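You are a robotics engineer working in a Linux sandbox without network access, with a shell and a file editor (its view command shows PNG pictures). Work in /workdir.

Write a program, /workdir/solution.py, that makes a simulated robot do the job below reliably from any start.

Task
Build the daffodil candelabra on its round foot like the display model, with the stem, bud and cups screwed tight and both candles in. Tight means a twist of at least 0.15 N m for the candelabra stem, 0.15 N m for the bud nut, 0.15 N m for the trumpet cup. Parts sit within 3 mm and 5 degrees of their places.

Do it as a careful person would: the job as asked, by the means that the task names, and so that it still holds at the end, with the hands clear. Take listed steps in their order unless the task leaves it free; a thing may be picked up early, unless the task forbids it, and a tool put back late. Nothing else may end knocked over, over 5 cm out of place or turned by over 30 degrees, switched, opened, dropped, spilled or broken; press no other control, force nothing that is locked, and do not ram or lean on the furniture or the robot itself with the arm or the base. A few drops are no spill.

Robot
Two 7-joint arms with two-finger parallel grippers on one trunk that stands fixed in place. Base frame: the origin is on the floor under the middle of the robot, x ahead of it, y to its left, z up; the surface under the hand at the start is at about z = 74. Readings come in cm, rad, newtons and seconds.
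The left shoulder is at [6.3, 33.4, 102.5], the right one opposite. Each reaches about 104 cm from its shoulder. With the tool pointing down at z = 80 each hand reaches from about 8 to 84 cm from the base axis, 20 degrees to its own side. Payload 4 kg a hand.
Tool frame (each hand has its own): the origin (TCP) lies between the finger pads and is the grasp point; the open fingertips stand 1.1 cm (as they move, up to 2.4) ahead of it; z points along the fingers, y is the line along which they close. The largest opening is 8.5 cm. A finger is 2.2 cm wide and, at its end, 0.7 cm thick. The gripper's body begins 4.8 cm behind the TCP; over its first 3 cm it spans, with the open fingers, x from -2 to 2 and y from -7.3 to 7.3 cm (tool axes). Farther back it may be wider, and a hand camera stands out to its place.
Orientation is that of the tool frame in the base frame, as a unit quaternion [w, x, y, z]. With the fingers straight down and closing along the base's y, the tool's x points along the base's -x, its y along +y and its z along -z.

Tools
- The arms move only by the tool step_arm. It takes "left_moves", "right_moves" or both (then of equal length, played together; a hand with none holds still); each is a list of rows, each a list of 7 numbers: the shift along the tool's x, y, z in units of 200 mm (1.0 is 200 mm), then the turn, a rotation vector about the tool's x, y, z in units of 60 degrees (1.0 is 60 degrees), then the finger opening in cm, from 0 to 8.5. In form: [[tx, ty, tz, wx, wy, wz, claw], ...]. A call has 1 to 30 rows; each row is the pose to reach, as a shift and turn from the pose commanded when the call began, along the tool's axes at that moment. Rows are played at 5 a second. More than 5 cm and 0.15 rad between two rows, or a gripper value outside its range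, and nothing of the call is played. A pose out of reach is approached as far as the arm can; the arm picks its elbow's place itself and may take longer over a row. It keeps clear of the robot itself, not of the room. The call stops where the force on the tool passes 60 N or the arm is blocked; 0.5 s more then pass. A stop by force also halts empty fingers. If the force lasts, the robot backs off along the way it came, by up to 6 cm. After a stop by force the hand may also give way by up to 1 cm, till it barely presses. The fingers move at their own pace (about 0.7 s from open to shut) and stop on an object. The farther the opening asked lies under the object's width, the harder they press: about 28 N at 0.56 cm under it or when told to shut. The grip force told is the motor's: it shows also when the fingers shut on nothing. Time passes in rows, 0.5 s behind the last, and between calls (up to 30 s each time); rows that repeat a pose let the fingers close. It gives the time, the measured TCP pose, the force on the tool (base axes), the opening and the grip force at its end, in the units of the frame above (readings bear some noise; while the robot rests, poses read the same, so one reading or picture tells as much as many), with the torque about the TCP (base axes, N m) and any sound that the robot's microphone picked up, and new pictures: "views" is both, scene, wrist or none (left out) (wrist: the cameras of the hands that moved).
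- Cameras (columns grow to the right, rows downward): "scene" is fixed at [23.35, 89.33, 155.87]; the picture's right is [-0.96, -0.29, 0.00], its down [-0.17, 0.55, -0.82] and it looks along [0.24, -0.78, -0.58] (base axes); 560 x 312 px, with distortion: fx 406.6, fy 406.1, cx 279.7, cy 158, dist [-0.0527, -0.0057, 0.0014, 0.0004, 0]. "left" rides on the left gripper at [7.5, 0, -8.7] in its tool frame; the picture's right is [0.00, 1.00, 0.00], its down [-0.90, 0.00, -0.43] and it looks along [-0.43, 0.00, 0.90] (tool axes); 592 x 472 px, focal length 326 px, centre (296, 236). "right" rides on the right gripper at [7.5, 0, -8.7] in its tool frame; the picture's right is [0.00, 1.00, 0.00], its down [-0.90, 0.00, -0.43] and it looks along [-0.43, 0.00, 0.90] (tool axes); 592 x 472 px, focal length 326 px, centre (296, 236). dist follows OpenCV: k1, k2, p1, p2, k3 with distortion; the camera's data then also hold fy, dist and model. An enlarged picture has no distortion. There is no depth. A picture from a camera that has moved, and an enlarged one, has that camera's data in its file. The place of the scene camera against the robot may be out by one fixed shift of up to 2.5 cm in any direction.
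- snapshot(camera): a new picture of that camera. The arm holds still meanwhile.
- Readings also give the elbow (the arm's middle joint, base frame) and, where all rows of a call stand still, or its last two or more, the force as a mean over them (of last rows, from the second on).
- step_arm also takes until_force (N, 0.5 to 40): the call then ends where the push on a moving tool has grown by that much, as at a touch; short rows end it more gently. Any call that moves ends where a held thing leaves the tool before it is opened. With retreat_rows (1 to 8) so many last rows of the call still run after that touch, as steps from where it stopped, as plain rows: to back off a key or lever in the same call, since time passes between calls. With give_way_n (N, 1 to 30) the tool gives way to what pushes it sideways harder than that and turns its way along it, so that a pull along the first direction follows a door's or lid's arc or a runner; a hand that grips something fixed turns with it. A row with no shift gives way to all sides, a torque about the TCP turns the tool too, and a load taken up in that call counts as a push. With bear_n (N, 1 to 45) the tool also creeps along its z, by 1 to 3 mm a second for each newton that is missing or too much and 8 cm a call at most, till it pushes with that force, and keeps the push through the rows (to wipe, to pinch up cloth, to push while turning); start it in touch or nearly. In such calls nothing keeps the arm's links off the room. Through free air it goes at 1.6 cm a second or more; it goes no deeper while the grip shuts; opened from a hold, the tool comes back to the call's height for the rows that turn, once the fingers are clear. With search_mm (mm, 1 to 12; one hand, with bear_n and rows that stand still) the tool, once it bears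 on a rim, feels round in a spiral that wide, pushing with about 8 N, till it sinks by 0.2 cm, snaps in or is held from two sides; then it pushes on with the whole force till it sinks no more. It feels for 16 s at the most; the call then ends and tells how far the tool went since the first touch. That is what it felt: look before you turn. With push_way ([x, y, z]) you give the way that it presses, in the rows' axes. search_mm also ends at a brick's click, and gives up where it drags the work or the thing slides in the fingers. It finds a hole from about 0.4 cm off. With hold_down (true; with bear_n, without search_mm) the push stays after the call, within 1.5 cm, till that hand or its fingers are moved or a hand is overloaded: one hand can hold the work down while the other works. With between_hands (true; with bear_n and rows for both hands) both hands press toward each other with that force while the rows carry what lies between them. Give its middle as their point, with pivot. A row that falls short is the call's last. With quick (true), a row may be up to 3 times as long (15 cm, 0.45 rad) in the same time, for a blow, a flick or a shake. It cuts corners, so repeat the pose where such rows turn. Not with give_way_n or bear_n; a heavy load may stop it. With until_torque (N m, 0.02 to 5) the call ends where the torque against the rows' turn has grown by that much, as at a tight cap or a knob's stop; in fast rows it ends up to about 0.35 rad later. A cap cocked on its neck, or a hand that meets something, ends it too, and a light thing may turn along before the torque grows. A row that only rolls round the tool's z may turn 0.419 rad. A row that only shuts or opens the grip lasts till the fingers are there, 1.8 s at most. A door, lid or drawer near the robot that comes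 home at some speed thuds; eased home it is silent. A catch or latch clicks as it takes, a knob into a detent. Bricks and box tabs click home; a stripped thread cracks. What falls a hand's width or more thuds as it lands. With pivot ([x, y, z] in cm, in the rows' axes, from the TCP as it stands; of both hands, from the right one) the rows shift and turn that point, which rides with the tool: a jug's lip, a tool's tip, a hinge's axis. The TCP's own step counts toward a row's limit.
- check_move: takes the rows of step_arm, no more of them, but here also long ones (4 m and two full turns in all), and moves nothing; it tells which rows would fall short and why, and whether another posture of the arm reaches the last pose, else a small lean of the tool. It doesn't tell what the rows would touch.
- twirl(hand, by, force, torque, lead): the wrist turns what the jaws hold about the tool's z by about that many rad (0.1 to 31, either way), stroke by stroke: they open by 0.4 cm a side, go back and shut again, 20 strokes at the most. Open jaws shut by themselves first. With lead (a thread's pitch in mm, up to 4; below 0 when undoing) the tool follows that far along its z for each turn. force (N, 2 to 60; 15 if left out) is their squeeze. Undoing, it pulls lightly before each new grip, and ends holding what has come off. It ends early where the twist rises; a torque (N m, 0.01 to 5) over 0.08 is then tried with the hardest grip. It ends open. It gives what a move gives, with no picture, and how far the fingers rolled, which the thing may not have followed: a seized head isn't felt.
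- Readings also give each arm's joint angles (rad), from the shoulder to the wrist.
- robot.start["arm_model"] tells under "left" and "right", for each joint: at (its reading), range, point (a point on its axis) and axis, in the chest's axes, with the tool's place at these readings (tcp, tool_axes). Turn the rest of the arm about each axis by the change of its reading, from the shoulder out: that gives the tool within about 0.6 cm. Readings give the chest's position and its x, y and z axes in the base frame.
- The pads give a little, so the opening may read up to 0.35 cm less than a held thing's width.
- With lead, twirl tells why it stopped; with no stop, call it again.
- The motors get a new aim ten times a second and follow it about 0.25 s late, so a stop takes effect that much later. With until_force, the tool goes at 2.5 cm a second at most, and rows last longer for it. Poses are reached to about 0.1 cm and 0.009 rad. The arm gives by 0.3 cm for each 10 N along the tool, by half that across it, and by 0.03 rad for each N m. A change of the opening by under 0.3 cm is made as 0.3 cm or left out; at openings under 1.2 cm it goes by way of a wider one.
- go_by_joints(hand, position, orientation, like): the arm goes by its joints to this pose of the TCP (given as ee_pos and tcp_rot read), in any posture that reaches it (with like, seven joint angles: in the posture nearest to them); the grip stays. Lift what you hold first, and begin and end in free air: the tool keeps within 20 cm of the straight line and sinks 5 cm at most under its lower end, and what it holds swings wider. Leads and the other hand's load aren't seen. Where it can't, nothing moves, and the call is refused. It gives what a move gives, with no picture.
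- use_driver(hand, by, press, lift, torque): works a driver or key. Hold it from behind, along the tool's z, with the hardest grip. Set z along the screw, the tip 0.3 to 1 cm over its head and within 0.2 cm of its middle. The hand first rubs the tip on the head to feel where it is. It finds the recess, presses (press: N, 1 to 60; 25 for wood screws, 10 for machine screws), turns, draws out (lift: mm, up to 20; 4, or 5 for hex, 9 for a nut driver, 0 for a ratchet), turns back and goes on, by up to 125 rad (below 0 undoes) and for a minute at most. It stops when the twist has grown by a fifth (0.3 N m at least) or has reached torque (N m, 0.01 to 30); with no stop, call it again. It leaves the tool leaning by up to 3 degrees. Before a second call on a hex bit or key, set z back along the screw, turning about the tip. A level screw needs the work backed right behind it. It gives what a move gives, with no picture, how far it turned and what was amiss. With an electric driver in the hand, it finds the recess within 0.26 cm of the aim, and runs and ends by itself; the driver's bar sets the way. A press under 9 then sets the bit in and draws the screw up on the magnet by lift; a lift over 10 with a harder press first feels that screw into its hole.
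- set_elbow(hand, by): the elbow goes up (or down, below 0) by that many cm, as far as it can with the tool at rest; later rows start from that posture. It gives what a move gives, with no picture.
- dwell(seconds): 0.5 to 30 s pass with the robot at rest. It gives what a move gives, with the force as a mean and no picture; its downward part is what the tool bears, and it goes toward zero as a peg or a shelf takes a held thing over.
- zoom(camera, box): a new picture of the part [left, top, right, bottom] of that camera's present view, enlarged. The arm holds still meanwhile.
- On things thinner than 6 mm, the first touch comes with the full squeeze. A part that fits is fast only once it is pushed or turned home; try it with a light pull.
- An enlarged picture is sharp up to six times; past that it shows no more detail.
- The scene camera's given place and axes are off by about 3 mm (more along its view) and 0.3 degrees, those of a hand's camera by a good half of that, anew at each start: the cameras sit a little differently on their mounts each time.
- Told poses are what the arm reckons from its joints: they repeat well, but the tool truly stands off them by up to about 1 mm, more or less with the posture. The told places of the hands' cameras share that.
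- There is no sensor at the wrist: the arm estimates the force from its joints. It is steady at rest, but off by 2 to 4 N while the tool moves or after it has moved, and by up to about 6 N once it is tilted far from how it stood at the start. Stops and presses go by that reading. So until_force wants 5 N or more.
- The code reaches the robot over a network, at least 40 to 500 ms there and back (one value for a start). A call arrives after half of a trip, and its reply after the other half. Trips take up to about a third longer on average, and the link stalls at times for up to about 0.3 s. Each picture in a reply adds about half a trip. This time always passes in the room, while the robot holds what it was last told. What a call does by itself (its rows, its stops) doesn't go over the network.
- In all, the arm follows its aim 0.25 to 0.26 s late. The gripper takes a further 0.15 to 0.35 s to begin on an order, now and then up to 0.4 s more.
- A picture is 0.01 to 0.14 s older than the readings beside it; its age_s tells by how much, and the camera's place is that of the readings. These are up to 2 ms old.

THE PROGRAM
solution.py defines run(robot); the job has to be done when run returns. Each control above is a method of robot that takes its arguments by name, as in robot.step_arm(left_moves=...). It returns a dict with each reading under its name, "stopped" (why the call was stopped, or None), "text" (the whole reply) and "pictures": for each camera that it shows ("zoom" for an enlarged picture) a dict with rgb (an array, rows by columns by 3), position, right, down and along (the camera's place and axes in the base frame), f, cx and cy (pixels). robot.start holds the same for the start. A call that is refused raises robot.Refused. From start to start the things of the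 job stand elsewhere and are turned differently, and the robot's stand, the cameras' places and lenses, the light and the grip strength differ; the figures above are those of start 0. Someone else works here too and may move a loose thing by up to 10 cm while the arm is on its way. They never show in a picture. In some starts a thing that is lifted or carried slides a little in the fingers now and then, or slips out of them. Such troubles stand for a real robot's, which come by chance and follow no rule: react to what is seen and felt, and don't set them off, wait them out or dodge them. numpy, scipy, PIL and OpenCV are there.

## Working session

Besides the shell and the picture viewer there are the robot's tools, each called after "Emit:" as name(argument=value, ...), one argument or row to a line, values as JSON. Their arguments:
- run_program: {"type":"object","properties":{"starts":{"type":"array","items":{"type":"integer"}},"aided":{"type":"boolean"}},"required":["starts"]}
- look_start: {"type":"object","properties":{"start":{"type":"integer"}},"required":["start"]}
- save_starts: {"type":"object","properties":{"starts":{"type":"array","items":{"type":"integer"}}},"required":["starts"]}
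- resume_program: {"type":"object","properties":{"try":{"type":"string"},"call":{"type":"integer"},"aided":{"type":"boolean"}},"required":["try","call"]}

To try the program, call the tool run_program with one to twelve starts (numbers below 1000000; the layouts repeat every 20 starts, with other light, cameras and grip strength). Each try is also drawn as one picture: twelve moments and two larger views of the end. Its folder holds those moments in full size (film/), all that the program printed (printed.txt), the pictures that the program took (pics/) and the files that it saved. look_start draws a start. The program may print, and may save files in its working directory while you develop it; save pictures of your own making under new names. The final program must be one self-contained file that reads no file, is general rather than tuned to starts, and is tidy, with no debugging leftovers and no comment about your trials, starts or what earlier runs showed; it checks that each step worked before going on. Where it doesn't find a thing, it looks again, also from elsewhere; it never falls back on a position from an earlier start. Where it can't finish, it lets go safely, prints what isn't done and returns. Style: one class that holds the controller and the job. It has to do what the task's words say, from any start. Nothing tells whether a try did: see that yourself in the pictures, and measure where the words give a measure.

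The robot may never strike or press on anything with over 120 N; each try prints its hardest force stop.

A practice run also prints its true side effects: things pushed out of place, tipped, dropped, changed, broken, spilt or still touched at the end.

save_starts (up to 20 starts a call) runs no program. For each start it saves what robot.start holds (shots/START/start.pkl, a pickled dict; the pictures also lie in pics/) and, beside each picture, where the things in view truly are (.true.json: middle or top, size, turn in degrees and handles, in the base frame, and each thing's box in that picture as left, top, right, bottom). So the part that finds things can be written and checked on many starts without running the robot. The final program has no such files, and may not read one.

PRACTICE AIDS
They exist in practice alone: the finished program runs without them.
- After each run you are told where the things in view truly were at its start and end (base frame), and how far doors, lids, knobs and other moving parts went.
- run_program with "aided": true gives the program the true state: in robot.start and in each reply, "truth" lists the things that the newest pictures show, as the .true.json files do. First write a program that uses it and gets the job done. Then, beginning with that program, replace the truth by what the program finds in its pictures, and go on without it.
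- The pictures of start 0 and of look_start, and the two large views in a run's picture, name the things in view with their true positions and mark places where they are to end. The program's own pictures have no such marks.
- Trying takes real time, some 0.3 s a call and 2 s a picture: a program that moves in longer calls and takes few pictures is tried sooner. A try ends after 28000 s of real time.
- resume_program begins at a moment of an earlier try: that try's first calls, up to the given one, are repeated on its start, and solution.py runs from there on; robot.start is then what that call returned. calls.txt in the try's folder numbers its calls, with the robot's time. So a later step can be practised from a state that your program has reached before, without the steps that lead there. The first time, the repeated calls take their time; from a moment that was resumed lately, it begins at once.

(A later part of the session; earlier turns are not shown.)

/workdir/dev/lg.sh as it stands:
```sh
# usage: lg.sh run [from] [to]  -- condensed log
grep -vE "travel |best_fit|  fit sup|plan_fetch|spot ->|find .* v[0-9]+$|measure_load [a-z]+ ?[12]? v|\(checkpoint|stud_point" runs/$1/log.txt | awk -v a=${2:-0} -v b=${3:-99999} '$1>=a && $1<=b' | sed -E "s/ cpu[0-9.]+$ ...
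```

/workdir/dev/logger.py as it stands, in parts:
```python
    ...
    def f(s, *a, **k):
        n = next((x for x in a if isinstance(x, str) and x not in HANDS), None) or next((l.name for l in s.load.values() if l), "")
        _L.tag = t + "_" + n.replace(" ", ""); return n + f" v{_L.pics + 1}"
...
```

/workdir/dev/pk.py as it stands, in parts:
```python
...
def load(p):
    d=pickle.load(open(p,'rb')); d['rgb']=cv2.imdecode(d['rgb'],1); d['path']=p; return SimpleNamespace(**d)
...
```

```bash
cd /workdir; ls runs/014_start10 | grep -v "^v\|^ck"; sed -n 705,716p runs/014_start10/calls.txt | cut -c1-300; python - <<'E'
import pickle,numpy as np
s=pickle.load(open('/workdir/shots/10/start.pkl','rb'))
for h in('left','right'):
    m=s['arm_model'][h]; print(h); print(np.round(m['range'],2).tolist()); print(np.round(m['axis'],2).tolist()); print(np.round(m['point'],1).tolist()); print(m['at'])
E
grep -h "check_move" runs/014_*/log.txt | sed -E 's/.*check_move//' | cut -c1-220
```

```text
calls.txt
film
film.png
log.txt
pics
printed.txt
solution.py
705 987.5 s zoom
706 991.1 s check_move
707 992.3 s step_arm
708 992.4 s zoom
709 994.9 s step_arm
710 996.5 s step_arm
711 998.1 s step_arm
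712 998.2 s check_move
713 1000.2 s step_arm
714 1000.3 s check_move
715 1001.2 s step_arm
716 1001.3 s check_move
left
[[-3.05, 3.05], [-2.2, 2.2], [-3.05, 3.05], [0.03, 2.53], [-3.05, 3.05], [-2.04, 2.04], [-3.05, 3.05]]
[[0.0, 0.0, -1.0], [-0.28, 0.96, 0.0], [0.6, 0.17, 0.78], [0.53, 0.65, -0.55], [0.66, -0.72, -0.21], [0.73, 0.68, -0.0], [-0.0, 0.0, -1.0]]
[[6.0, 33.0, -12.8], [5.8, 33.5, 0.0], [18.4, 37.8, 16.4], [30.8, 41.1, 33.0], [44.3, 25.7, 29.1], [51.3, 18.1, 26.9], [51.3, 18.1, 10.1]]
[-0.28117, 0.6805, -1.07582, 1.45526, 0.60127, 1.36275, 2.31448]
right
[[-3.05, 3.05], [-2.2, 2.2], [-3.05, 3.05], [0.03, 2.53], [-3.05, 3.05], [-2.04, 2.04], [-3.05, 3.05]]
[[0.0, 0.0, 1.0], [0.63, 0.77, 0.0], [-0.39, 0.32, -0.86], [-0.51, 0.71, 0.49], [-0.81, -0.58, -0.01], [-0.58, 0.81, -0.0], [-0.0, 0.0, 1.0]]
[[6.0, -33.0, -12.8], [5.7, -33.4, 0.0], [13.4, -40.6, 18.2], [21.3, -46.9, 36.7], [37.9, -34.3, 37.1], [46.5, -28.1, 37.2], [46.5, -28.1, 20.4]]
[-0.68783, 0.52796, -1.34844, 1.43641, 0.5154, 1.57568, 2.51746]
 left hand would fall short: row 6, 7, 8, 9 (row 6: joint 1 at its end (1 is at the shoulder); short by 1.5 cm and 0.0 rad; another posture of the arm reaches the last pose)
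 left hand would fall short: row 1, 2, 3 (row 1: joint 1 at its end (1 is at the shoulder); short by 0.7 cm and 0.052 rad; another posture of the arm reaches the last pose)
 left hand would fall short: row 4, 5, 6, 7, 8 (row 4: joint 1 at its end (1 is at the shoulder); short by 2.8 cm and 0.0 rad; another posture of the arm reaches the last pose)
 left hand would fall short: row 1, 2, 3, 4, 5, 6 (row 1: joint 1 at its end (1 is at the shoulder); short by 2.5 cm and 0.0 rad; another posture of the arm reaches the last pose)
 left hand would fall short: row 3, 4, 5, 6, 7, 8 (row 3: joint 1 at its end (1 is at the shoulder); short by 1.3 cm and 0.0 rad; another posture of the arm reaches the last pose)
 left hand would fall short: row 1, 2, 3, 4, 5, 6 (row 1: joint 1 at its end (1 is at the shoulder); short by 2.5 cm and 0.0 rad; another posture of the arm reaches the last pose)
 left hand would fall short: row 5 (row 5: joint 1 at its end (1 is at the shoulder); short by 0.4 cm and 0.07 rad; another posture of the arm reaches the last pose)
 left hand would fall short: row 4, 5, 6 (row 4: joint 1 at its end (1 is at the shoulder); short by 0.4 cm and 0.07 rad; another posture of the arm reaches the last pose)
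 left hand would fall short: row 2, 3, 4, 5 (row 2: joint 1 at its end (1 is at the shoulder); short by 1.6 cm and 0.017 rad; another posture of the arm reaches the last pose)
 left hand would fall short: row 1, 2, 3, 4, 5 (row 1: joint 1 at its end (1 is at the shoulder); short by 0.8 cm and 0.0 rad; another posture of the arm reaches the last pose)
 left hand would fall short: row 1, 2, 3, 4, 5 (row 1: joint 1 at its end (1 is at the shoulder); short by 1.9 cm and 0.0 rad; another posture of the arm reaches the last pose)
 left hand would fall short: row 1, 2, 3, 4, 5 (row 1: joint 1 at its end (1 is at the shoulder); short by 2.4 cm and 0.0 rad; another posture of the arm reaches the last pose)
 left hand would fall short: row 1, 2, 3, 4, 5, 6 (row 1: joint 1 at its end (1 is at the shoulder); short by 2.2 cm and 0.105 rad; another posture of the arm reaches the last pose)
 left hand would fall short: row 1, 2, 3, 4, 5, 6 (row 1: joint 1 at its end (1 is at the shoulder); short by 1.8 cm and 0.087 rad; another posture of the arm reaches the last pose)
 left hand would fall short: row 1, 2, 3, 4, 5 (row 1: joint 1 at its end (1 is at the shoulder); short by 2.5 cm and 0.0 rad; another posture of the arm reaches the last pose)
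 left hand would fall short: row 1, 2, 3, 4, 5 (row 1: joint 1 at its end (1 is at the shoulder); short by 2.6 cm and 0.0 rad; another posture of the arm reaches the last pose)
 left hand would fall short: row 2, 3 (row 2: joint 1 at its end (1 is at the shoulder); short by 2.1 cm and 0.105 rad; another posture of the arm reaches the last pose)
 left hand would fall short: row 2, 3 (row 2: joint 1 at its end (1 is at the shoulder); short by 2.3 cm and 0.122 rad; another posture of the arm reaches the last pose)
 left hand would fall short: row 1, 2, 3, 4, 5, 6 (row 1: joint 1 at its end (1 is at the shoulder); short by 0.7 cm and 0.052 rad; another posture of the arm reaches the last pose)
 left hand would fall short: row 1, 2, 3, 4, 5, 6 (row 1: joint 1 at its end (1 is at the shoulder); short by 0.7 cm and 0.07 rad; another posture of the arm reaches the last pose)
 left hand would fall short: row 2, 3, 4, 5 (row 2: joint 1 at its end (1 is at the shoulder); short by 1.7 cm and 0.0 rad; another posture of the arm reaches the last pose)
 left hand would fall short: row 1, 2, 3, 4, 5, 6 (row 1: joint 1 at its end (1 is at the shoulder); short by 1.7 cm and 0.0 rad; another posture of the arm reaches the last pose)
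 left hand would fall short: row 10, 11 (row 10: joint 1 at its end (1 is at the shoulder); short by 0.9 cm and 0.105 rad; another posture of the arm reaches the last pose)
 left hand would fall short: row 10, 11 (row 10: joint 1 at its end (1 is at the shoulder); short by 0.4 cm and 0.052 rad; another posture of the arm reaches the last pose)
 left hand would fall short: row 1, 2, 3, 4, 5 (row 1: joint 1 at its end (1 is at the shoulder); short by 2.5 cm and 0.0 rad; another posture of the arm reaches the last pose)
 left hand would fall short: row 1, 2, 3, 4, 5 (row 1: joint 1 at its end (1 is at the shoulder); short by 2.5 cm and 0.0 rad; another posture of the arm reaches the last pose)
 left hand would fall short: row 2, 3, 4, 5, 6, 7, 8, 9, 10, 11, 12, 13 (row 2: joint 1 at its end (1 is at the shoulder); short by 0.7 cm and 0.122 rad; another posture of the arm reaches the last pose)
 left hand would fall short: row 2, 3, 4, 5, 6, 7, 8, 9, 10, 11, 12, 13 (row 2: joint 1 at its end (1 is at the shoulder); short by 0.4 cm and 0.052 rad; another posture of the arm reaches the last pose)
 left hand would fall short: row 3, 4, 5, 6, 7, 8, 9, 10, 11, 12, 13 (row 3: joint 1 at its end (1 is at the shoulder); short by 0.5 cm and 0.122 rad; another posture of the arm reaches the last pose)
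 left hand would fall short: row 2, 3, 4, 5, 6, 7, 8, 9, 10, 11, 12, 13, 14 (row 2: joint 1 at its end (1 is at the shoulder); short by 0.2 cm and 0.052 rad; another posture of the arm reaches the last pose)
 left hand would fall short: row 6 (row 6: joint 6, 7 at its end (1 is at the shoulder); short by 2.1 cm and 0.017 rad; another posture of the arm reaches the last pose)
 left hand would fall short: row 1 (row 1: joint 1 at its end (1 is at the shoulder); short by 2.8 cm and 0.035 rad; another posture of the arm reaches the last pose)
 left hand would fall short: row 5, 6, 7 (row 5: joint 1 at its end (1 is at the shoulder); short by 0.9 cm and 0.0 rad; another posture of the arm reaches the last pose)
 left hand would fall short: row 1, 2, 3 (row 1: joint 1 at its end (1 is at the shoulder); short by 0.6 cm and 0.0 rad; another posture of the arm reaches the last pose)
 left hand would fall short: row 2, 3 (row 2: joint 1 at its end (1 is at the shoulder); short by 2.1 cm and 0.0 rad; another posture of the arm reaches the last pose)
 left hand would fall short: row 1, 2 (row 1: joint 1 at its end (1 is at the shoulder); short by 1.0 cm and 0.017 rad; another posture of the arm reaches the last pose)
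 left hand would fall short: row 1 (row 1: joint 1 at its end (1 is at the shoulder); short by 2.0 cm and 0.017 rad; another posture of the arm reaches the last pose)
 left hand would fall short: row 5 (row 5: joint 1 at its end (1 is at the shoulder); short by 1.5 cm and 0.0 rad; another posture of the arm reaches the last pose)
```

```bash
cd /workdir; for r in runs/014_*; do grep -B5 -E "(travel|screw|pick|insert|find|set_down|hold_foot) RAISED.*fell short" $r/log.txt | grep -E "travel|RAISED|stroke|hold_foot|step" | tail -12 | cut -c1-150 | sed "s/^/${r#runs/014_} /"; done | grep -v start10
```

```text
start0  779.0 #521   stroke -> 121 twist 0.16 gentle False cpu0.0
start0  789.0 #523    step right {'until_torque': 0.2} [ 44.16 -10.38  93.  ] y-157 l0 F [1.0, 0.0, 1.0] tz -0.09 w 3.28 stopped in row 28 (right hand): the 
start0  793.1 #526   stroke -> 95 twist -0.06 gentle True cpu0.0
start0  797.3 #529    step right {'until_torque': 0.2} [ 43.98 -10.34  93.06] y-78 l1 F [-0.3, 1.7, 0.7] tz -0.18 w 3.36 stopped in row 4 (right hand): the t
start0  800.2 #532   stroke -> 13 twist 0.28 gentle True cpu0.0
start0  801.8 #533  screw RAISED RuntimeError('the left arm fell short')
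start1  533.5 #325   stroke -> 4 twist 0.23 gentle True cpu0.0
start1  536.3 #327    step left {'until_torque': 0.2} [42.89 12.93 86.87] y129 l0 F [2.8, 1.6, 0.2] tz -0.19 w 2.25 stopped in row 2 (left hand): the torque 
start1  540.1 #330   stroke -> 5 twist 0.25 gentle True cpu0.0
start1  542.7 #332    step left {'until_torque': 0.2} [42.9  12.93 86.91] y129 l0 F [2.6, 0.9, -0.2] tz -0.21 w 2.25 stopped in row 2 (left hand): the torque
start1  546.2 #335   stroke -> 5 twist 0.27 gentle True cpu0.0
start1  548.0 #336  screw RAISED RuntimeError('the right arm fell short')
start1 1446.1 #871   stroke -> 14 twist 0.26 gentle True cpu0.0
start1 1449.1 #873    step left {'until_torque': 0.2} [35.01 13.43 92.86] y-136 l1 F [3.8, -0.5, -0.2] tz -0.12 w 3.32 stopped in row 2 (left hand): the torq
start1 1452.7 #876   stroke -> 5 twist 0.07 gentle True cpu0.0
start1 1456.3 #878    step left {'until_torque': 0.2} [35.02 13.53 92.88] y-145 l0 F [2.1, 0.4, 0.4] tz -0.02 w 3.19 stopped in row 4 (left hand): the torque
start1 1459.8 #881   stroke -> 14 twist 0.30 gentle True cpu0.0
start1 1461.6 #882  screw RAISED RuntimeError('the right arm fell short')
start14 1175.1 #774   stroke -> 5 twist 0.02 gentle True cpu0.0
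start14 1177.4 #776    step left {'until_torque': 0.2} [48.23  4.73 92.8 ] y-136 l0 F [3.4, -0.8, 0.4] tz -0.22 w 3.33 stopped in row 2 (left hand): the torqu
start14 1180.4 #779   stroke -> 5 twist 0.13 gentle True cpu0.0
start14 1184.3 #781    step left {'until_torque': 0.2} [48.24  4.77 92.81] y-151 l0 F [4.1, 1.0, 1.1] tz -0.27 w 3.2 stopped in row 6 (left hand): the torque 
start14 1187.2 #784   stroke -> 19 twist 0.27 gentle True cpu0.0
start14 1188.8 #785  screw RAISED RuntimeError('the right arm fell short')
start17  779.3 #509   stroke -> 5 twist 0.18 gentle True cpu0.0
start17  782.1 #512    step right {'until_torque': 0.2} [49.32 -7.84 91.38] y-71 l0 F [0.4, -0.1, -1.0] tz -0.18 w 2.59 stopped in row 2 (right hand): the tor
start17  785.2 #515   stroke -> 4 twist 0.16 gentle True cpu0.0
start17  788.0 #518    step right {'until_torque': 0.2} [49.35 -7.86 91.38] y-71 l0 F [0.4, -0.9, -1.8] tz -0.15 w 2.59 stopped in row 2 (right hand): the tor
start17  790.9 #521   stroke -> 5 twist 0.28 gentle True cpu0.0
start17  792.6 #522  screw RAISED RuntimeError('the left arm fell short')
start2  975.3 #658   stroke -> 120 twist 0.06 gentle False cpu0.0
start2  983.9 #660    step left {'until_torque': 0.2} [59.44 13.1  92.9 ] y144 l0 F [1.0, -0.2, 1.2] tz 0.13 w 3.31   
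start2  987.0 #662   stroke -> 97 twist 0.07 gentle True cpu0.0
start2  989.4 #664    step left {'until_torque': 0.2} [59.44 12.96 92.85] y-122 l0 F [2.9, -1.1, -0.9] tz -0.04 w 3.19 stopped in row 3 (left hand): the torq
start2  992.3 #667   stroke -> 6 twist 0.27 gentle True cpu0.0
start2  993.8 #668  screw RAISED RuntimeError('the right arm fell short')
start2 1032.0 #691   hold_foot -> [-0.02 -0.03  0.38] cpu0.0
start2 1043.0 #699    step left {'until_torque': 0.2} [59.44 12.94 92.87] y-126 l0 F [3.2, -0.7, -0.5] tz -0.15 w 3.19 stopped in row 3 (left hand): the torq
start2 1045.9 #702   stroke -> 9 twist 0.28 gentle True cpu0.0
start2 1047.5 #703  screw RAISED RuntimeError('the right arm fell short')
start5 1221.7 #740   stroke -> 79 twist 0.18 gentle True cpu0.0
start5 1226.3 #743    step left {'until_torque': 0.2} [45.91 16.41 92.92] y-140 l0 F [1.8, -1.3, -0.7] tz -0.25 w 3.36 stopped in row 6 (left hand): the torq
start5 1229.6 #746   stroke -> 21 twist 0.14 gentle True cpu0.0
start5 1232.7 #749    step left {'until_torque': 0.2} [45.79 16.39 92.9 ] y-124 l0 F [2.8, -1.7, 1.1] tz -0.05 w 3.24 stopped in row 2 (left hand): the torqu
start5 1236.0 #752   stroke -> 4 twist 0.49 gentle True cpu0.0
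start5 1237.8 #753  screw RAISED RuntimeError('the right arm fell short')
start5 1278.7 #776   hold_foot -> [-0.06 -0.01  0.29] cpu0.1
start5 1289.5 #784    step left {'until_torque': 0.2} [45.87 16.51 92.82] y-125 l0 F [1.6, -0.5, 0.0] tz -0.2 w 3.2 stopped in row 2 (left hand): the torque 
start5 1292.8 #787   stroke -> 5 twist 0.50 gentle True cpu0.0
start5 1294.7 #788  screw RAISED RuntimeError('the right arm fell short')
```

```bash
cd /workdir; export OMP_NUM_THREADS=1; cat > dev/tight.py <<'E'
"""past-seat angles and drift from an aided run"""
import sys,glob,pickle,re,numpy as np
N={'foot':'candelabra foot','collar':'leaf collar','stem':'candelabra stem','arm':'candelabra arm','bud':'bud nut','cup':'trumpet cup'}
def get(tr,k,near=None):
    c=[t for t in tr if t['name']==N[k] and (near is None or np.linalg.norm(np.array(t['centre'][:2])-near[:2])<3.5)]
    return c[0] if c else None
for r in sys.argv[1:]:
    fs=sorted(glob.glob(r+'/v*.pkl')); V=[(f.split('/')[-1],pickle.load(open(f,'rb'))) for f in fs]; V=[(f,d) for f,d in V if d['truth']]
    out=[]
    for name,base in(('stem','foot'),('bud','stem'),('cup 1','arm'),('cup 2','arm')):
        k=name.split()[0]; idx=[i for i,(f,d) in enumerate(V) if f.endswith('screw_'+name.replace(' ','')+'.pkl')]
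        if not idx: continue
        def rel(i,step):
            while 0<=i<len(V):
                d=V[i][1]; a=get(d['truth'],k,d['poses'][name][:3,3]); b=get(d['truth'],base); f=get(d['truth'],'foot'); m=get(d['truth'],'arm'); c=get(d['truth'],'collar')
                if a and b and f and c and m or (a and b and f and k=='stem'): return a['yaw']-b['yaw'],np.array(f['centre'][:2]),f['yaw'],(m['yaw']-c['yaw']) if k!='stem' else 0
                i+=step
        a=rel(idx[0]-1,-1); b=rel(idx[-1]+1,1); e=rel(len(V)-1,-1)
        if not b: continue
        w=lambda x:(x+180)%360-180
        out.append(f"{name}: past {-w(b[0]-a[0]):3.0f}/{-w(e[0]-a[0]):3.0f} foot {np.linalg.norm(b[1]-a[1]):.1f},{w(b[2]-a[2]):3.0f} arm {w(b[3]-a[3]):3.0f}")
    print(r[-7:].rjust(8),' | '.join(out))
E
python dev/tight.py runs/014_*; for r in runs/014_*; do echo "== ${r#runs/014_} grip $(grep -m1 -oE 'grip [0-9.]+' $r/log.txt)"; grep -E "stroke ->|  screw [a-z]+ ?[12]? v| screw [a-z]" $r/log.txt | sed -E 's/.*screw ([a-z]+ ?[12]?) v.*/\n\1:/; s/.*stroke -> (-?[0-9]+) twist ([-0-9.]+) gentle True.*/\1:\2/; s/.*gentle False.*/./' | tr '\n' ' ' | sed -E 's/ (stem|bud|cup)/\n  \1/g; s/\. /./g; s/0\././g'; echo; done
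```

```text
 _start0 stem: past   7/  8 foot 0.4, -2 arm   0 | bud: past  17/ 17 foot 0.1,  0 arm  -1 | cup 1: past  23/ 23 foot 0.3,  0 arm   0 | cup 2: past  17/ 17 foot 0.2, -1 arm  -1
 _start1 stem: past  14/ 15 foot 0.3, -1 arm   0 | bud: past  15/ 14 foot 0.1, -1 arm   0 | cup 1: past  22/ 22 foot 0.3,  0 arm  -2 | cup 2: past  21/ 21 foot 0.3,  0 arm   0
 start10 stem: past  13/ 13 foot 0.2,  0 arm   0 | bud: past  16/ 16 foot 0.2, -1 arm  -3 | cup 1: past  18/ 18 foot 0.2,  0 arm   0
 start11 stem: past  15/ 14 foot 0.2, -1 arm   0 | bud: past  18/ 18 foot 0.2, -1 arm  -2 | cup 1: past  20/ 21 foot 0.1,  0 arm   1 | cup 2: past  14/ 14 foot 0.2,  0 arm   1
 start14 stem: past  12/ 15 foot 0.2, -1 arm   0 | bud: past  19/ 18 foot 0.3,  0 arm  -2 | cup 1: past  16/ 16 foot 0.3,  0 arm  -1 | cup 2: past  22/ 22 foot 0.1,  0 arm  -2
 start17 stem: past  17/ 19 foot 0.3,  0 arm   0 | bud: past  16/ 16 foot 0.3, -2 arm  -4
 _start2 stem: past   8/ 15 foot 0.0,  0 arm   0 | bud: past  17/ 17 foot 0.1,  0 arm  -6 | cup 1: past  20/ 19 foot 0.0,  0 arm  -1 | cup 2: past  20/ 20 foot 0.2,  0 arm  -1
 _start3 stem: past  12/ 14 foot 0.2,  0 arm   0 | bud: past  18/ 17 foot 0.4,  0 arm  -1 | cup 1: past  20/ 20 foot 0.2,  0 arm  -1 | cup 2: past  16/ 17 foot 0.2,  0 arm  -1
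 _start4 stem: past  15/ 14 foot 0.2, -1 arm   0 | bud: past  18/ 17 foot 0.3, -1 arm  -2 | cup 1: past  19/ 18 foot 0.2,  0 arm   2 | cup 2: past  18/ 17 foot 0.1, -1 arm   0
 _start5 stem: past  14/ 14 foot 0.7, -6 arm   0 | bud: past  17/ 17 foot 0.3,  1 arm   0 | cup 1: past  16/ 16 foot 0.1,  0 arm   1 | cup 2: past  24/ 24 foot 0.1,  0 arm  -1
 _start6 stem: past  12/ 12 foot 0.2, -1 arm   0 | bud: past  20/ 19 foot 0.2, -1 arm  -4 | cup 1: past  15/ 15 foot 0.1, -1 arm   1 | cup 2: past  19/ 19 foot 0.1, -1 arm  -1
 _start9 stem: past   9/ 11 foot 2.5,-13 arm   0 | bud: past  16/ 15 foot 0.6, -2 arm -16 | cup 1: past  18/ 17 foot 0.1,  0 arm   1 | cup 2: past  18/ 18 foot 0.1, -1 arm  -2
== start0 grip grip 28.2

  stem: ...............6:-.08 64:.32 
  bud: ..............71:.15 4:.21 8:.27 
  cup 1: .......95:-.06 13:.28 
  cup 1: 4:.26 5:.26 7:.17 6:.24 6:.45 
  cup 2: .......97:.11 6:.38 
== start1 grip grip 33.7

  stem: 
  stem: ...............72:.25 5:.19 4:.23 5:.17 5:.21 4:.24 5:.24 5:.24 4:.23 5:.28 
  stem: 5:.14 4:.18 4:.23 5:.25 5:.27 
  stem: 5:.27 
  bud: ..............68:.12 5:.48 
  cup 1: .......92:.24 4:.25 4:.35 
  cup 2: .......71:.05 8:.17 12:.22 6:.03 12:.21 6:.05 5:.08 14:.26 5:.07 14:.30 
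  cup 2: 5:.42 
== start10 grip grip 34.0

  stem: ...............71:.07 5:.05 6:.19 9:.07 5:.16 6:.26 12:.17 6:.18 8:.03 5:.21 9:.04 5:.21 7:.23 5:.26 7:.30 
  bud: ..............73:.13 4:.29 
  cup 1: .......69:.05 9:.46 
== start11 grip grip 36.5

  stem: ...........90:.06 22:.22 78:.20 7:.30 
  bud: ..............56:.07 16:.15 4:.27 
  cup 1: .......89:.19 23:.42 
  cup 2: .......98:.02 13:.34 
== start14 grip grip 43.6

  stem: ...........77:.04 26:.26 5:.25 5:.19 5:.31 
  bud: ..............66:.03 9:.22 5:.36 
  cup 1: .......16:-.02 72:.25 6:.04 15:.39 
  cup 2: .......97:-.03 10:.08 12:.19 16:.21 5:.06 7:-.01 8:.03 17:.26 5:.02 5:.13 19:.27 
  cup 2: 4:.36 
== start17 grip grip 23.5

  stem: ..........98:.22 6:.08 16:.16 45:.18 46:.19 6:.23 5:.20 5:.17 6:.16 9:.19 8:.17 6:.15 7:.19 7:.16 7:.20 9:.20 7:.20 9:.22 14:.14 
  bud: ..............69:.14 6:.16 5:.21 5:.24 5:.18 4:.16 5:.28 
  bud: 5:.21 5:.18 4:.20 5:.13 5:.20 4:.18 4:.15 5:.24 5:.22 4:.22 5:.15 5:.29 
== start2 grip grip 42.0

  stem: ...........90:.06 7:.26 5:.35 
  bud: ..............80:.32 
  cup 1: .......95:.23 9:.16 12:.22 17:.42 
  cup 2: .......97:.07 6:.27 
  cup 2: 9:.28 
  cup 2: 13:.30 
== start3 grip grip 39.0

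  stem: ...............61:.10 10:.19 5:.23 5:.17 5:.23 5:.22 5:.20 10:.28 
  bud: ..............77:.27 
  cup 1: .......98:-.01 5:.44 
  cup 2: .......97:.21 6:.28 
== start4 grip grip 36.5

  stem: ...........14:-.01 19:.03 65:.21 6:.08 6:.20 57:.16 5:.05 5:.19 7:.19 16:.20 6:.08 6:.25 88:.25 5:.13 6:.16 24:.22 
  bud: ..............44:-.02 19:.16 6:.25 5:-.04 4:.26 4:.19 4:.32 
  cup 1: ........24:.01 18:.18 9:.04 13:.27 
  cup 2: ..........91:.34 
== start5 grip grip 29.8

  stem: ...........90:.26 12:.24 17:.12 9:.13 46:.28 
  bud: ..............70:.21 6:.28 
  cup 1: .......15:.04 77:.31 
  cup 2: .......79:.18 21:.14 4:.49 
  cup 2: 5:.50 
  cup 2: 6:.34 
== start6 grip grip 34.4

  stem: ...........16:.00 47:.04 39:.19 5:.16 14:.23 5:.24 5:.19 5:.18 5:.18 5:.30 
  bud: ..............69:.23 6:.20 5:.27 
  cup 1: .......80:.29 
  cup 2: .......66:.10 11:.12 8:.00 21:.20 4:.42 
== start9 grip grip 21.5

  stem: ...............15:-.02 52:-.03 55:.04 69:.18 70:-.13 
  stem: 6:.11 90:.01 5:.14 
  bud: ..............86:.06 6:.17 11:.18 27:.27 7:.14 21:.26 11:.29 
  cup 1: .......97:.11 39:.36 
  cup 2: .......66:.17 55:.15 27:.22 9:.12 32:.27 
```

```bash
cd /workdir; grep -n "persist ==" runs/014_start9/log.txt | cut -c1-80; W=180 bash dev/lg.sh 014_start9 330 1000 | grep -vE "gentle False|measure_load|pick |release|insert " | head -100
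```

```text
25:  16.3 #19 persist =========== stand_up bud
69: 130.3 #64 persist =========== stand_up cup 1
70: 130.3 #64 persist =========== stand_up cup 2
71: 130.3 #64 persist =========== make_room foot
89: 136.0 #71 persist =========== install collar
135: 198.3 #106 persist =========== install stem
267: 522.1 #309 persist =========== install arm
314: 572.2 #346 persist =========== install bud
419: 850.2 #515 persist =========== install petals 1
469: 897.6 #554 persist =========== install cup 1
555:1075.6 #661 persist =========== install petals 2
666:1140.4 #702 persist =========== install cup 2
759:1356.0 #829 persist =========== install candle 1
809:1412.9 #868 persist =========== install candle 2
859:1472.9 #907 persist =========== install candle 1
873:1486.2 #915 persist =========== install candle 2
 368.5 #220 step right {'until_torque': 0.2} [33.13 -1.79 87.08] y-86 l1 F [0.7, -2.5, -0.1] tz 0.01 w 2.24 stopped in row 4 (right hand): the torque grew by the amount asked 
 371.8 #223 stroke -> 15 twist -0.02 gentle True
 378.7 #226 step right {'until_torque': 0.2} [33.4 -1.89 86.97] y-129 l1 F [0.7, -2.0, 0.5] tz 0.2 w 2.24 stopped in row 15 (right hand): the torque grew by the amount asked 
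 383.3 #229 stroke -> 52 twist -0.03 gentle True
 391.7 #232 step right {'until_torque': 0.2} [33.5 -1.82 87.04] y-133 l0 F [0.9, -0.6, -1.5] tz 0.0 w 2.24 stopped in row 17 (right hand): the torque grew by the amount asked 
 395.7 #235 stroke -> 55 twist 0.04 gentle True
 404.0 #237 step right {'until_torque': 0.2} [33.62 -1.94 86.98] y-146 l0 F [2.1, -1.0, 0.2] tz 0.14 w 2.24 stopped in row 21 (right hand): the torque grew by the amount asked 
 408.2 #240 stroke -> 69 twist 0.18 gentle True
 413.8 #242 step right {'until_torque': 0.2} [33.47 -2. 86.95] y-112 l0 F [-0.3, -1.6, -0.6] tz 0.18 w 2.24 stopped in row 10 (left hand): the held thing left the tool 
 418.1 #243 step right {'until_torque': 0.2} [33.47 -2.04 87.05] y-152 l0 F [1.0, -3.9, -3.3] tz 0.08 w 2.21 
 422.3 #245 stroke -> 70 twist -0.13 gentle True
 426.1 #247 stroke RAISED RuntimeError('it is not between the fingers')
 426.1 #247 screw RAISED RuntimeError('it is not between the fingers')
 426.1 #247 draw_back 
 448.0 #261 match -> foot [33.65 -4.11 74.1 ] y1 t0.0 ERR[0.05 0.09 0.15] true [33.6, -4.2, 76.3] y90.0 t0
 453.8 #267 match -> foot [33.67 -4.09 74.07] y-14 t0.2 ERR[0.08 0.12 0.12] true [33.6, -4.2, 76.3] y90.0 t0
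 453.8 #267 height_on_seat -> -0.01422476200927747 [33.67 -4.09 77.87] y-51 t0.0 ERR[0.07 0.11 0.07] true [33.6, -4.2, 83.2] y-131.0 t0
 453.8 #267 screw stem v44
 460.6 #270 step right {'until_force': 10} [33.69 -4.06 87.06] y-83 l0 F [0.9, 1.1, 0.2] tz 0.19 w 3.92 
 460.6 #270 hold_foot left [36.77 -0.39 76.92] y50 l62 | right [33.67 -4.09 87.07] y-84 l0 sweep 90
 472.0 #274 step left {'bear_n': 25, 'hold_down': True} [36.9 -0.35 76.84] y50 l63 F [-1.3, 2.0, 23.1] tz 0.28 w 5.21 
 472.0 #274 hold_foot -> [ 0.13 0.03 -0.08]
 476.0 #278 centre_on -> [-0.01 -0.04 -0. ] ERR[0.06 0.07 0.07] true [33.6, -4.2, 83.2] y-131.0 t0
 480.7 #282 step right {'until_torque': 0.2} [33.63 -4.09 87.12] y-86 l0 F [-0.5, 0.6, -0.9] tz 0.11 w 2.24 stopped in row 2 (right hand): the torque grew by the amount asked 
 484.0 #285 stroke -> 6 twist 0.11 gentle True
 492.7 #288 step right {'until_torque': 0.2} [33.62 -4.23 86.99] y-174 l0 F [3.0, -2.1, -0.2] tz 0.17 w 2.24 
 495.9 #290 stroke -> 90 twist 0.01 gentle True
 498.6 #292 step right {'until_torque': 0.2} [33.49 -4.1 87.01] y-84 l0 F [1.2, 0.0, -0.7] tz 0.03 w 2.24 stopped in row 2 (right hand): the torque grew by the amount asked 
 501.9 #295 stroke -> 5 twist 0.14 gentle True
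 503.6 #296 step left {} [36.88 -0.39 76.89] y50 l62 F [0.6, -0.6, -1.6] tz 0.14 w 5.04 stopped in row 2 (left hand): the held thing left the tool 
 515.6 #302 screw -> True turned 1385
 522.1 #309 match -> foot [33.53 -4.22 74.06] y-1 t0.3 ERR[0.05 0.09 0.11] true [33.5, -4.3, 76.3] y89.0 t0
 522.1 #309 height_on_seat -> -0.021424271993296884 [33.53 -4.22 77.86] y-54 t0.0 ERR[0.03 0.08 0.06] true [33.5, -4.3, 83.2] y-133.0 t0
 522.1 #309 persist =========== install arm
 522.1 #309 height_on_seat -> None [44.15 26.07 77.69] y-70 t0.2 ERR[-0.05 -0.03 -0.06] true [44.2, 26.1, 78.6] y-70.0 t0
 534.1 #317 match -> arm [44.22 26.1 77.71] y-70 t0.2 ERR[ 0.02 -0. -0.04] true [44.2, 26.1, 78.6] y-70.0 t0
 542.4 #321 step left {'until_force': 10} [44.05 26.08 80. ] y111 l0 F [-0.2, 0.3, -0.1] tz -0.08 w 4.28 
 551.0 #329 match -> foot [33.51 -4.32 74.02] y-0 t0.1 ERR[ 0.01 -0.02 0.07] true [33.5, -4.3, 76.3] y89.0 t0
 564.4 #337 step left {'until_force': 6} [33.57 -4.26 88.55] y138 l0 F [-2.1, 1.8, -1.0] tz -0.03 w 2.49 
 572.2 #346 match -> foot [33.53 -4.31 73.98] y-0 t0.0 ERR[ 0.03 -0. 0.03] true [33.5, -4.3, 76.3] y89.0 t0
 572.2 #346 height_on_seat -> -0.05966978044610016 [33.53 -4.31 86.28] y-42 t0.0 ERR[ 0.03 -0.01 0.03] true [33.5, -4.3, 87.1] y-42.0 t0
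 572.2 #346 persist =========== install bud
 572.2 #346 height_on_seat -> None [58. -8. 74.] y77 t0.0 ERR[0. 0.1 0. ] true [58.0, -8.1, 76.1] y-166.0 t0
 584.7 #354 match -> bud [58.11 -8.01 74.09] y78 t0.1 ERR[0.11 0.09 0.09] true [58.0, -8.1, 76.1] y-166.0 t0
 590.0 #358 step right {'until_force': 10} [58.04 -8.06 77.47] y-164 l0 F [0.6, 0.4, 0.1] tz 0.17 w 4.45 
 600.3 #368 match -> foot [33.55 -4.23 74.02] y0 t0.2 ERR[0.06 0.08 0.07] true [33.5, -4.3, 76.3] y89.0 t0
 600.3 #368 follow_leaves -> collar y-45 t0.0 arm y-42 t0.0 true arm1] y-42.0 t0 collar5] y-45.0 t0
 613.0 #376 step right {'until_force': 6} [33.54 -4.24 92.03] y-135 l2 F [0.3, -0.2, -0.2] tz 0.21 w 2.6 stopped in row 6 (right hand): the force on the tool changed by as much as 
 614.4 #377 step right {'until_force': 6} [33.55 -4.24 92.03] y-136 l1 F [1.2, 1.0, 0.2] tz 0.13 w 2.6 stopped in row 3 (right hand): the force on the tool changed by as much as wa
 622.2 #388 match -> foot [33.57 -4.23 74.01] y-0 t0.2 ERR[0.07 0.07 0.06] true [33.5, -4.3, 76.3] y89.0 t0
 622.2 #388 follow_leaves -> collar y-45 t0.0 arm y-42 t0.0 true arm1] y-42.0 t0 collar5] y-45.0 t0
 622.2 #388 height_on_seat -> 0.7321508606541443 [33.57 -4.23 88.54] y107 t0.0 ERR[0.07 0.07 0.14] true [33.5, -4.3, 90.5] y-137.0 t0
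 622.2 #388 screw bud v70
 632.2 #391 step right {'until_force': 10} [33.5 -4.18 91.86] y-54 l0 F [1.3, 0.3, -0.2] tz 0.11 w 4.23 
 632.2 #391 hold_foot left [36.67 -0.54 76.86] y50 l62 | right [33.57 -4.23 91.92] y-54 l0 sweep 150
 642.8 #395 step left {'bear_n': 25, 'hold_down': True} [36.73 -0.59 76.86] y50 l63 F [-0.1, 4.2, 24.5] tz 0.08 w 5.21 
 642.8 #395 hold_foot -> [ 0.06 -0.05 0. ]
 648.2 #399 centre_on -> [-0.02 -0.02 -0.07] ERR[0.05 0.05 0.07] true [33.5, -4.3, 90.5] y-137.0 t0
 776.8 #460 step right {'until_torque': 0.2} [33.25 -4.53 91.2 ] y-131 l0 F [1.8, -2.0, 0.0] tz 0.14 w 2.6 stopped in row 26 (right hand): the torque grew by the amount asked 
 780.9 #463 stroke -> 86 twist 0.06 gentle True
 784.2 #466 step right {'until_torque': 0.2} [33.28 -4.49 91.18] y-55 l0 F [-4.0, -2.4, -0.5] tz 0.09 w 2.6 stopped in row 2 (right hand): the torque grew by the amount asked 
 787.9 #469 stroke -> 6 twist 0.17 gentle True
 791.7 #472 step right {'until_torque': 0.2} [33.36 -4.6 91.3 ] y-60 l1 F [-4.0, -2.4, 0.2] tz 0.15 w 2.6 stopped in row 3 (right hand): the torque grew by the amount asked 
 795.9 #475 stroke -> 11 twist 0.18 gentle True
 802.0 #478 step right {'until_torque': 0.2} [33.19 -4.54 91.19] y-77 l0 F [0.2, -1.8, -0.4] tz -0.04 w 2.6 stopped in row 9 (right hand): the torque grew by the amount asked 
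 806.0 #481 stroke -> 27 twist 0.27 gentle True
 809.7 #484 step right {'until_torque': 0.2} [33.31 -4.43 91.36] y-57 l1 F [-3.5, -3.1, 0.1] tz -0.09 w 2.6 stopped in row 3 (right hand): the torque grew by the amount asked 
 813.1 #487 stroke -> 7 twist 0.14 gentle True
 818.2 #490 step right {'until_torque': 0.2} [33.31 -4.53 91.24] y-71 l1 F [-3.7, -3.6, -0.7] tz 0.23 w 2.6 stopped in row 7 (right hand): the torque grew by the amount asked 
 822.4 #493 stroke -> 21 twist 0.26 gentle True
 826.0 #496 step right {'until_torque': 0.2} [33.33 -4.49 91.31] y-60 l1 F [-4.0, -2.9, 0.0] tz 0.18 w 2.6 stopped in row 3 (right hand): the torque grew by the amount asked 
 830.1 #499 stroke -> 11 twist 0.29 gentle True
 832.1 #500 step left {} [36.66 -0.62 76.75] y50 l62 F [-0.2, 0.1, -0.7] tz 0.26 w 5.04 stopped in row 2 (left hand): the held thing left the tool 
 844.9 #506 screw -> True turned 2272
 850.2 #515 match -> foot [33.22 -4.74 73.99] y-17 t0.3 ERR[0.13 0.07 0.04] true [33.1, -4.8, 76.3] y87.0 t0
 850.2 #515 follow_leaves -> collar y-62 t0.0 arm y-60 t0.0 true arm1] y-60.0 t0 collar5] y-47.0 t0
 850.2 #515 height_on_seat -> -0.026811455893323455 [33.22 -4.74 87.79] y90 t0.0 ERR[0.12 0.06 0.09] true [33.1, -4.8, 89.8] y-156.0 t0
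 850.2 #515 persist =========== install petals 1
 850.2 #515 height_on_seat -> None [ 32.46 -27.2 76.58] y-26 t1.1 ERR[ 0.06 -0.01 -0.02] true [32.4, -27.2, 77.0] y-86.0 t0
 862.0 #521 match -> petals 1 [ 32.5 -27.09 76.72] y-26 t0.3 ERR[0.1 0.11 0.12] true [32.4, -27.2, 77.0] y-86.0 t0
 867.1 #525 step right {'until_force': 10} [ 32.71 -26.91 78.34] y-146 l12 F [1.2, -0.8, -0.1] tz -0.1 w 7.2 
 875.4 #535 match -> foot [33.21 -4.66 73.97] y0 t0.2 ERR[0.12 0.13 0.02] true [33.1, -4.8, 76.3] y87.0 t0
 875.4 #535 follow_leaves -> collar y-62 t0.0 arm y-59 t0.0 true arm1] y-60.0 t0 collar5] y-47.0 t0
 890.0 #543 step right {'until_force': 6} [ 37.56 -11.57 89.94] y-180 l13 F [0.4, 0.6, -0.2] tz 0.04 w 5.35 stopped in row 16 (right hand): the force on the tool changed by as much
 897.6 #554 match -> foot [33.24 -4.67 73.96] y-0 t0.1 ERR[0.14 0.13 0.01] true [33.1, -4.8, 76.3] y87.0 t0
 897.6 #554 follow_leaves -> collar y-62 t0.0 arm y-59 t0.0 true arm1] y-60.0 t0 collar5] y-47.0 t0
 897.6 #554 height_on_seat -> 0.06282025021525328 [ 37.31 -11.55 88.36] y-59 t0.0 ERR[0.11 0.15 0.06] true [37.2, -11.7, 88.7] y-119.0 t0
 897.6 #554 persist =========== install cup 1
 897.6 #554 height_on_seat -> None [ 40.69 -17.25 75.31] y5 t2.4 ERR[ 0.03 -0.07 -0.09] true [40.7, -17.1, 77.3] y-86.0 t0
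 907.3 #560 match -> cup 1 [ 40.89 -17. 75.5 ] y4 t0.1 ERR[0.19 0.1 0.1 ] true [40.7, -17.1, 77.3] y-86.0 t0
 914.4 #564 step right {'until_force': 10} [ 41. -17.01 80.05] y177 l12 F [-0.7, -0.5, 1.3] tz -0.18 w 4.37 
 923.7 #574 match -> foot [33.24 -4.68 74.02] y-0 t0.2 ERR[0.15 0.12 0.07] true [33.1, -4.8, 76.3] y87.0 t0
 923.7 #574 follow_leaves -> collar y-62 t0.0 arm y-60 t0.0 true arm1] y-60.0 t0 collar5] y-47.0 t0
 938.1 #582 step right {'until_force': 6} [ 37.5 -11.47 93.78] y-147 l12 F [-1.3, -0.4, 0.5] tz 0.0 w 3.33 stopped in row 10 (right hand): the force on the tool changed by as much 
 946.0 #593 match -> foot [33.22 -4.71 74.01] y-0 t0.1 ERR[0.13 0.09 0.06] true [33.1, -4.8, 76.3] y86.0 t0
 946.0 #593 follow_leaves -> collar y-62 t0.0 arm y-60 t0.0 true arm1] y-60.0 t0 collar5] y-47.0 t0
 946.0 #593 height_on_seat -> 0.36602495314963335 [ 37.26 -11.62 89.18] y41 t0.0 ERR[0.06 0.08 0.08] true [37.2, -11.7, 91.0] y-49.0 t0
 946.0 #593 screw cup 1 v102
 957.8 #596 step right {'until_force': 10} [ 37.23 -11.67 93.34] y-65 l0 F [0.7, 0.2, -0.3] tz 0.12 w 4.93 
 957.8 #596 hold_foot left [35.63 -0.53 76.86] y60 l62 | right [ 37.26 -11.62 93.3 ] y-65 l0 sweep 150
```

```bash
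cd /workdir; W=200 bash dev/lg.sh 014_start9 245 370 | grep -vE "measure_load|pick |release|insert " | head -40; ls runs/014_start9/film; grep -c . runs/014_start9/calls.txt; ls runs/014_start9/pics | head -3;  ls runs/014_start9/pics | wc -l
```

```text
 258.3 #147 step right {'until_force': 10} [33.35 -1.86 87.31] y-81 l0 F [0.8, -0.1, 0.0] tz 0.04 w 3.95 
 258.3 #147 hold_foot left [35.67 2.18 76.95] y60 l56 | right [33.36 -1.81 87.38] y-81 l0 sweep 70
 268.5 #151 step left {'bear_n': 25, 'hold_down': True} [35.68 2.18 77.03] y60 l57 F [-0.3, 4.6, 24.5] tz -0.03 w 5.24 
 268.5 #151 hold_foot -> [ 0.02 -0. 0.08]
 272.2 #155 centre_on -> [0.05 0.07 0.07] ERR[0.11 0.05 0.06] true [33.3, -1.8, 83.6] y-111.0 t0
 280.5 #161 stroke -> 70 twist -0.04 gentle False
 286.4 #165 stroke -> 70 twist 0.01 gentle False
 293.1 #170 stroke -> 70 twist 0.21 gentle False
 299.3 #174 stroke -> 71 twist -0.02 gentle False
 305.0 #178 stroke -> 70 twist -0.06 gentle False
 311.9 #182 stroke -> 71 twist -0.03 gentle False
 317.8 #186 stroke -> 70 twist -0.09 gentle False
 324.2 #190 stroke -> 71 twist -0.06 gentle False
 329.8 #194 stroke -> 70 twist 0.02 gentle False
 335.9 #198 stroke -> 70 twist -0.06 gentle False
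 341.8 #202 stroke -> 71 twist 0.01 gentle False
 348.0 #206 stroke -> 70 twist -0.07 gentle False
 354.1 #210 stroke -> 70 twist -0.07 gentle False
 360.8 #214 stroke -> 70 twist -0.01 gentle False
 365.6 #218 stroke -> 37 twist 0.06 gentle False
 368.5 #220 step right {'until_torque': 0.2} [33.13 -1.79 87.08] y-86 l1 F [0.7, -2.5, -0.1] tz 0.01 w 2.24 stopped in row 4 (right hand): the torque grew by the amount asked 
00_0s.png
01_77s.png
02_115s.png
03_176s.png
04_256s.png
05_354s.png
06_549s.png
07_752s.png
08_979s.png
09_1152s.png
10_1353s.png
11_1512s.png
925
000_left.json
000_left.png
000_right.json
352
```

View /workdir/runs/014_start9/film.png

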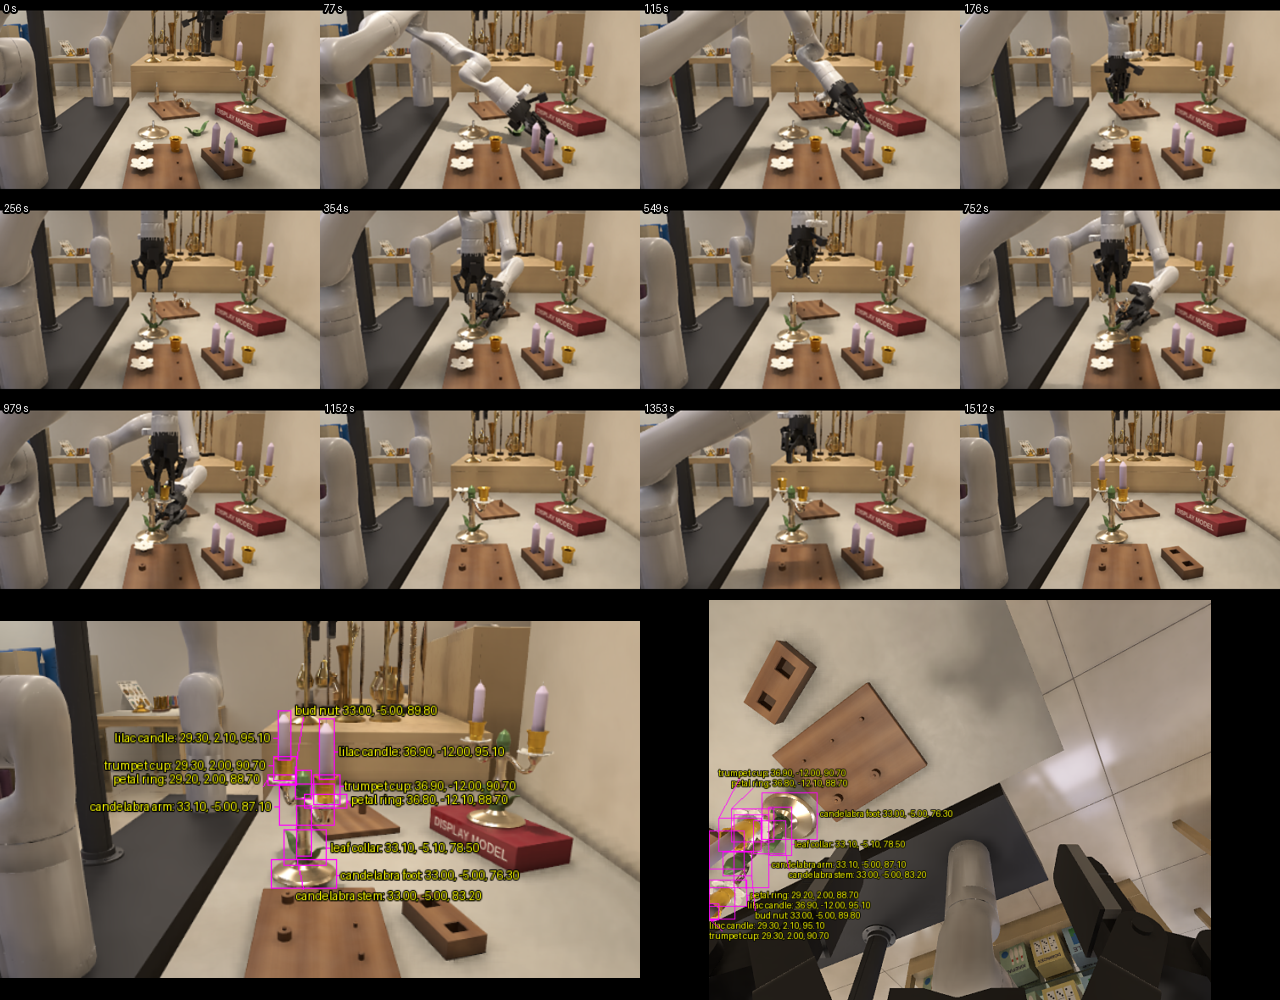

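```bash
cd /workdir; grep -n -B22 -A22 "right arm was stopped" runs/014_start1/log.txt | head -75 | grep -vE "best_fit|plan_fetch" | cut -c1-230
```

```text
153- 222.3 #118   measure_load stem v35
154- 222.3 #119    fit sup 0.80 moved [ 0.   -0.    0.01]
155- 222.3 #119   measure_load -> [43.02 12.42 79.09] y-40 t0.3 inhand [0.05 0.   0.99] ERR[ 0.04  0.14 -0.01] true [43.0, 12.3, 84.5] y-148.0 t0 cpu0.1
156- 228.2 #122   step left {'until_force': 6} [42.84 12.59 87.32] y146 l0 F [0.4, 2.4, 0.1] tz 0.15 w 2.25 stopped in row 9 (left hand): the force on the tool changed by as much as was asked; the commanded pose now lies on the ro
157- 228.2 #122   release [42.9  12.56 78.12] y-40 t0.1 off [-0.01  0.03 -0.01]
158- 231.4 #124  height_on_seat stem v36 (checkpoint 124)
159- 231.4 #124   find foot v36
160- 231.4 #124    travel left [37.58  8.31 91.  ] y146 l0
161- 235.3 #128    travel left [44.89 19.06 91.  ] y146 l0
164- 238.2 #131    match -> foot [42.91 12.55 73.95] y-0 t0.3 ERR[0.02 0.04 0.  ] true [42.9, 12.5, 76.3] y81.0 t0 cpu1.3
166- 238.2 #131    fit sup 0.72 moved [0.04 0.02 0.09]
167- 238.2 #131   stud_point -> [42.95 12.57 77.84] vs seat [0.04 0.02 0.09] cpu0.1
168- 238.2 #131  height_on_seat -> 0.2723271034637804 [42.91 12.55 78.03] y-40 t0.0 ERR[ 0.01  0.05 -0.17] true [42.9, 12.5, 83.6] y-148.0 t0 cpu1.7
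169- 238.2 #131  screw stem v38
170- 238.2 #131   travel left [42.91 12.55 91.72] y151 l0
171- 245.1 #134   step left {'until_force': 10} [42.96 12.63 87.18] y151 l0 F [0.2, 0.2, -0.3] tz 0.15 w 3.93   
172- 245.1 #134   hold_foot right [43.75  7.79 76.8 ] y-80 l62 | left [42.91 12.55 87.22] y151 l0 sweep 100
173- 245.1 #134    travel right [44.44  3.85 80.8 ] y-80 l62
174- 252.4 #136    step right {} [ 44.56   3.78 100.55] y-80 l63 F [-2.0, -5.0, -15.2] tz -0.36 w 4.91 stopped in row 30 (left hand): the force on the tool passed its limit at 60 N (the readings are from after the stop); the comma
175: 252.4 #136    travel RAISED RuntimeError('the right arm was stopped')
176: 252.4 #136   hold_foot RAISED RuntimeError('the right arm was stopped')
177: 252.4 #136  screw RAISED RuntimeError('the right arm was stopped')
178- 252.4 #136  draw_back 
179- 258.7 #140  height_on_seat stem v38 (checkpoint 140)
180- 258.7 #140   find foot v38
181- 258.7 #140    travel right [ 34. -46. 116.] y151 l0
182- 266.2 #143    travel left [41.23 20.94 91.01] y151 l0
183- 269.6 #147    travel left [34.93  9.57 91.01] y151 l0
186- 272.0 #150    match -> foot [42.9  12.55 73.98] y0 t0.4 ERR[0.01 0.04 0.03] true [42.9, 12.5, 76.3] y81.0 t0 cpu1.6
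188- 272.0 #150    fit sup 0.69 moved [0.04 0.05 0.17]
189- 272.0 #150   stud_point -> [42.94 12.6  77.95] vs seat [0.04 0.05 0.17] cpu0.1
190- 272.0 #150  height_on_seat -> 0.19367833154558411 [42.9  12.55 77.78] y-40 t0.0 ERR[-0.    0.05 -0.42] true [42.9, 12.5, 83.6] y-148.0 t0 cpu2.1
191- 272.0 #150  screw stem v40
192- 272.0 #150   travel left [42.9  12.55 91.48] y131 l0
193- 279.6 #153   step left {'until_force': 10} [42.83 12.53 87.03] y131 l0 F [1.6, 0.2, 0.3] tz -0.04 w 3.89   
194- 279.6 #153   hold_foot right [43.7   8.01 76.96] y-80 l56 | left [42.9  12.55 86.98] y131 l0 sweep 70
195- 279.6 #153    travel right [44.39  4.07 80.96] y-80 l56
196- 290.5 #157    step right {'bear_n': 25, 'hold_down': True, 'push_way': [-0.8299778096356982, -0.007400715666166066, 0.5577473127859582]} [43.7   7.98 77.03] y-79 l57 F [2.5, -5.7, 24.3] tz 0.24 w 5.0   
197- 290.5 #157   hold_foot -> [ 0.01 -0.02  0.07] cpu0.2
198- 294.5 #161    fit sup 0.69 moved [0.02 0.02 0.33]
199- 294.5 #161   centre_on -> [0.03 0.02 0.33] ERR[ 0.02  0.07 -0.1 ] true [42.9, 12.5, 83.6] y-148.0 t0 cpu0.2
```

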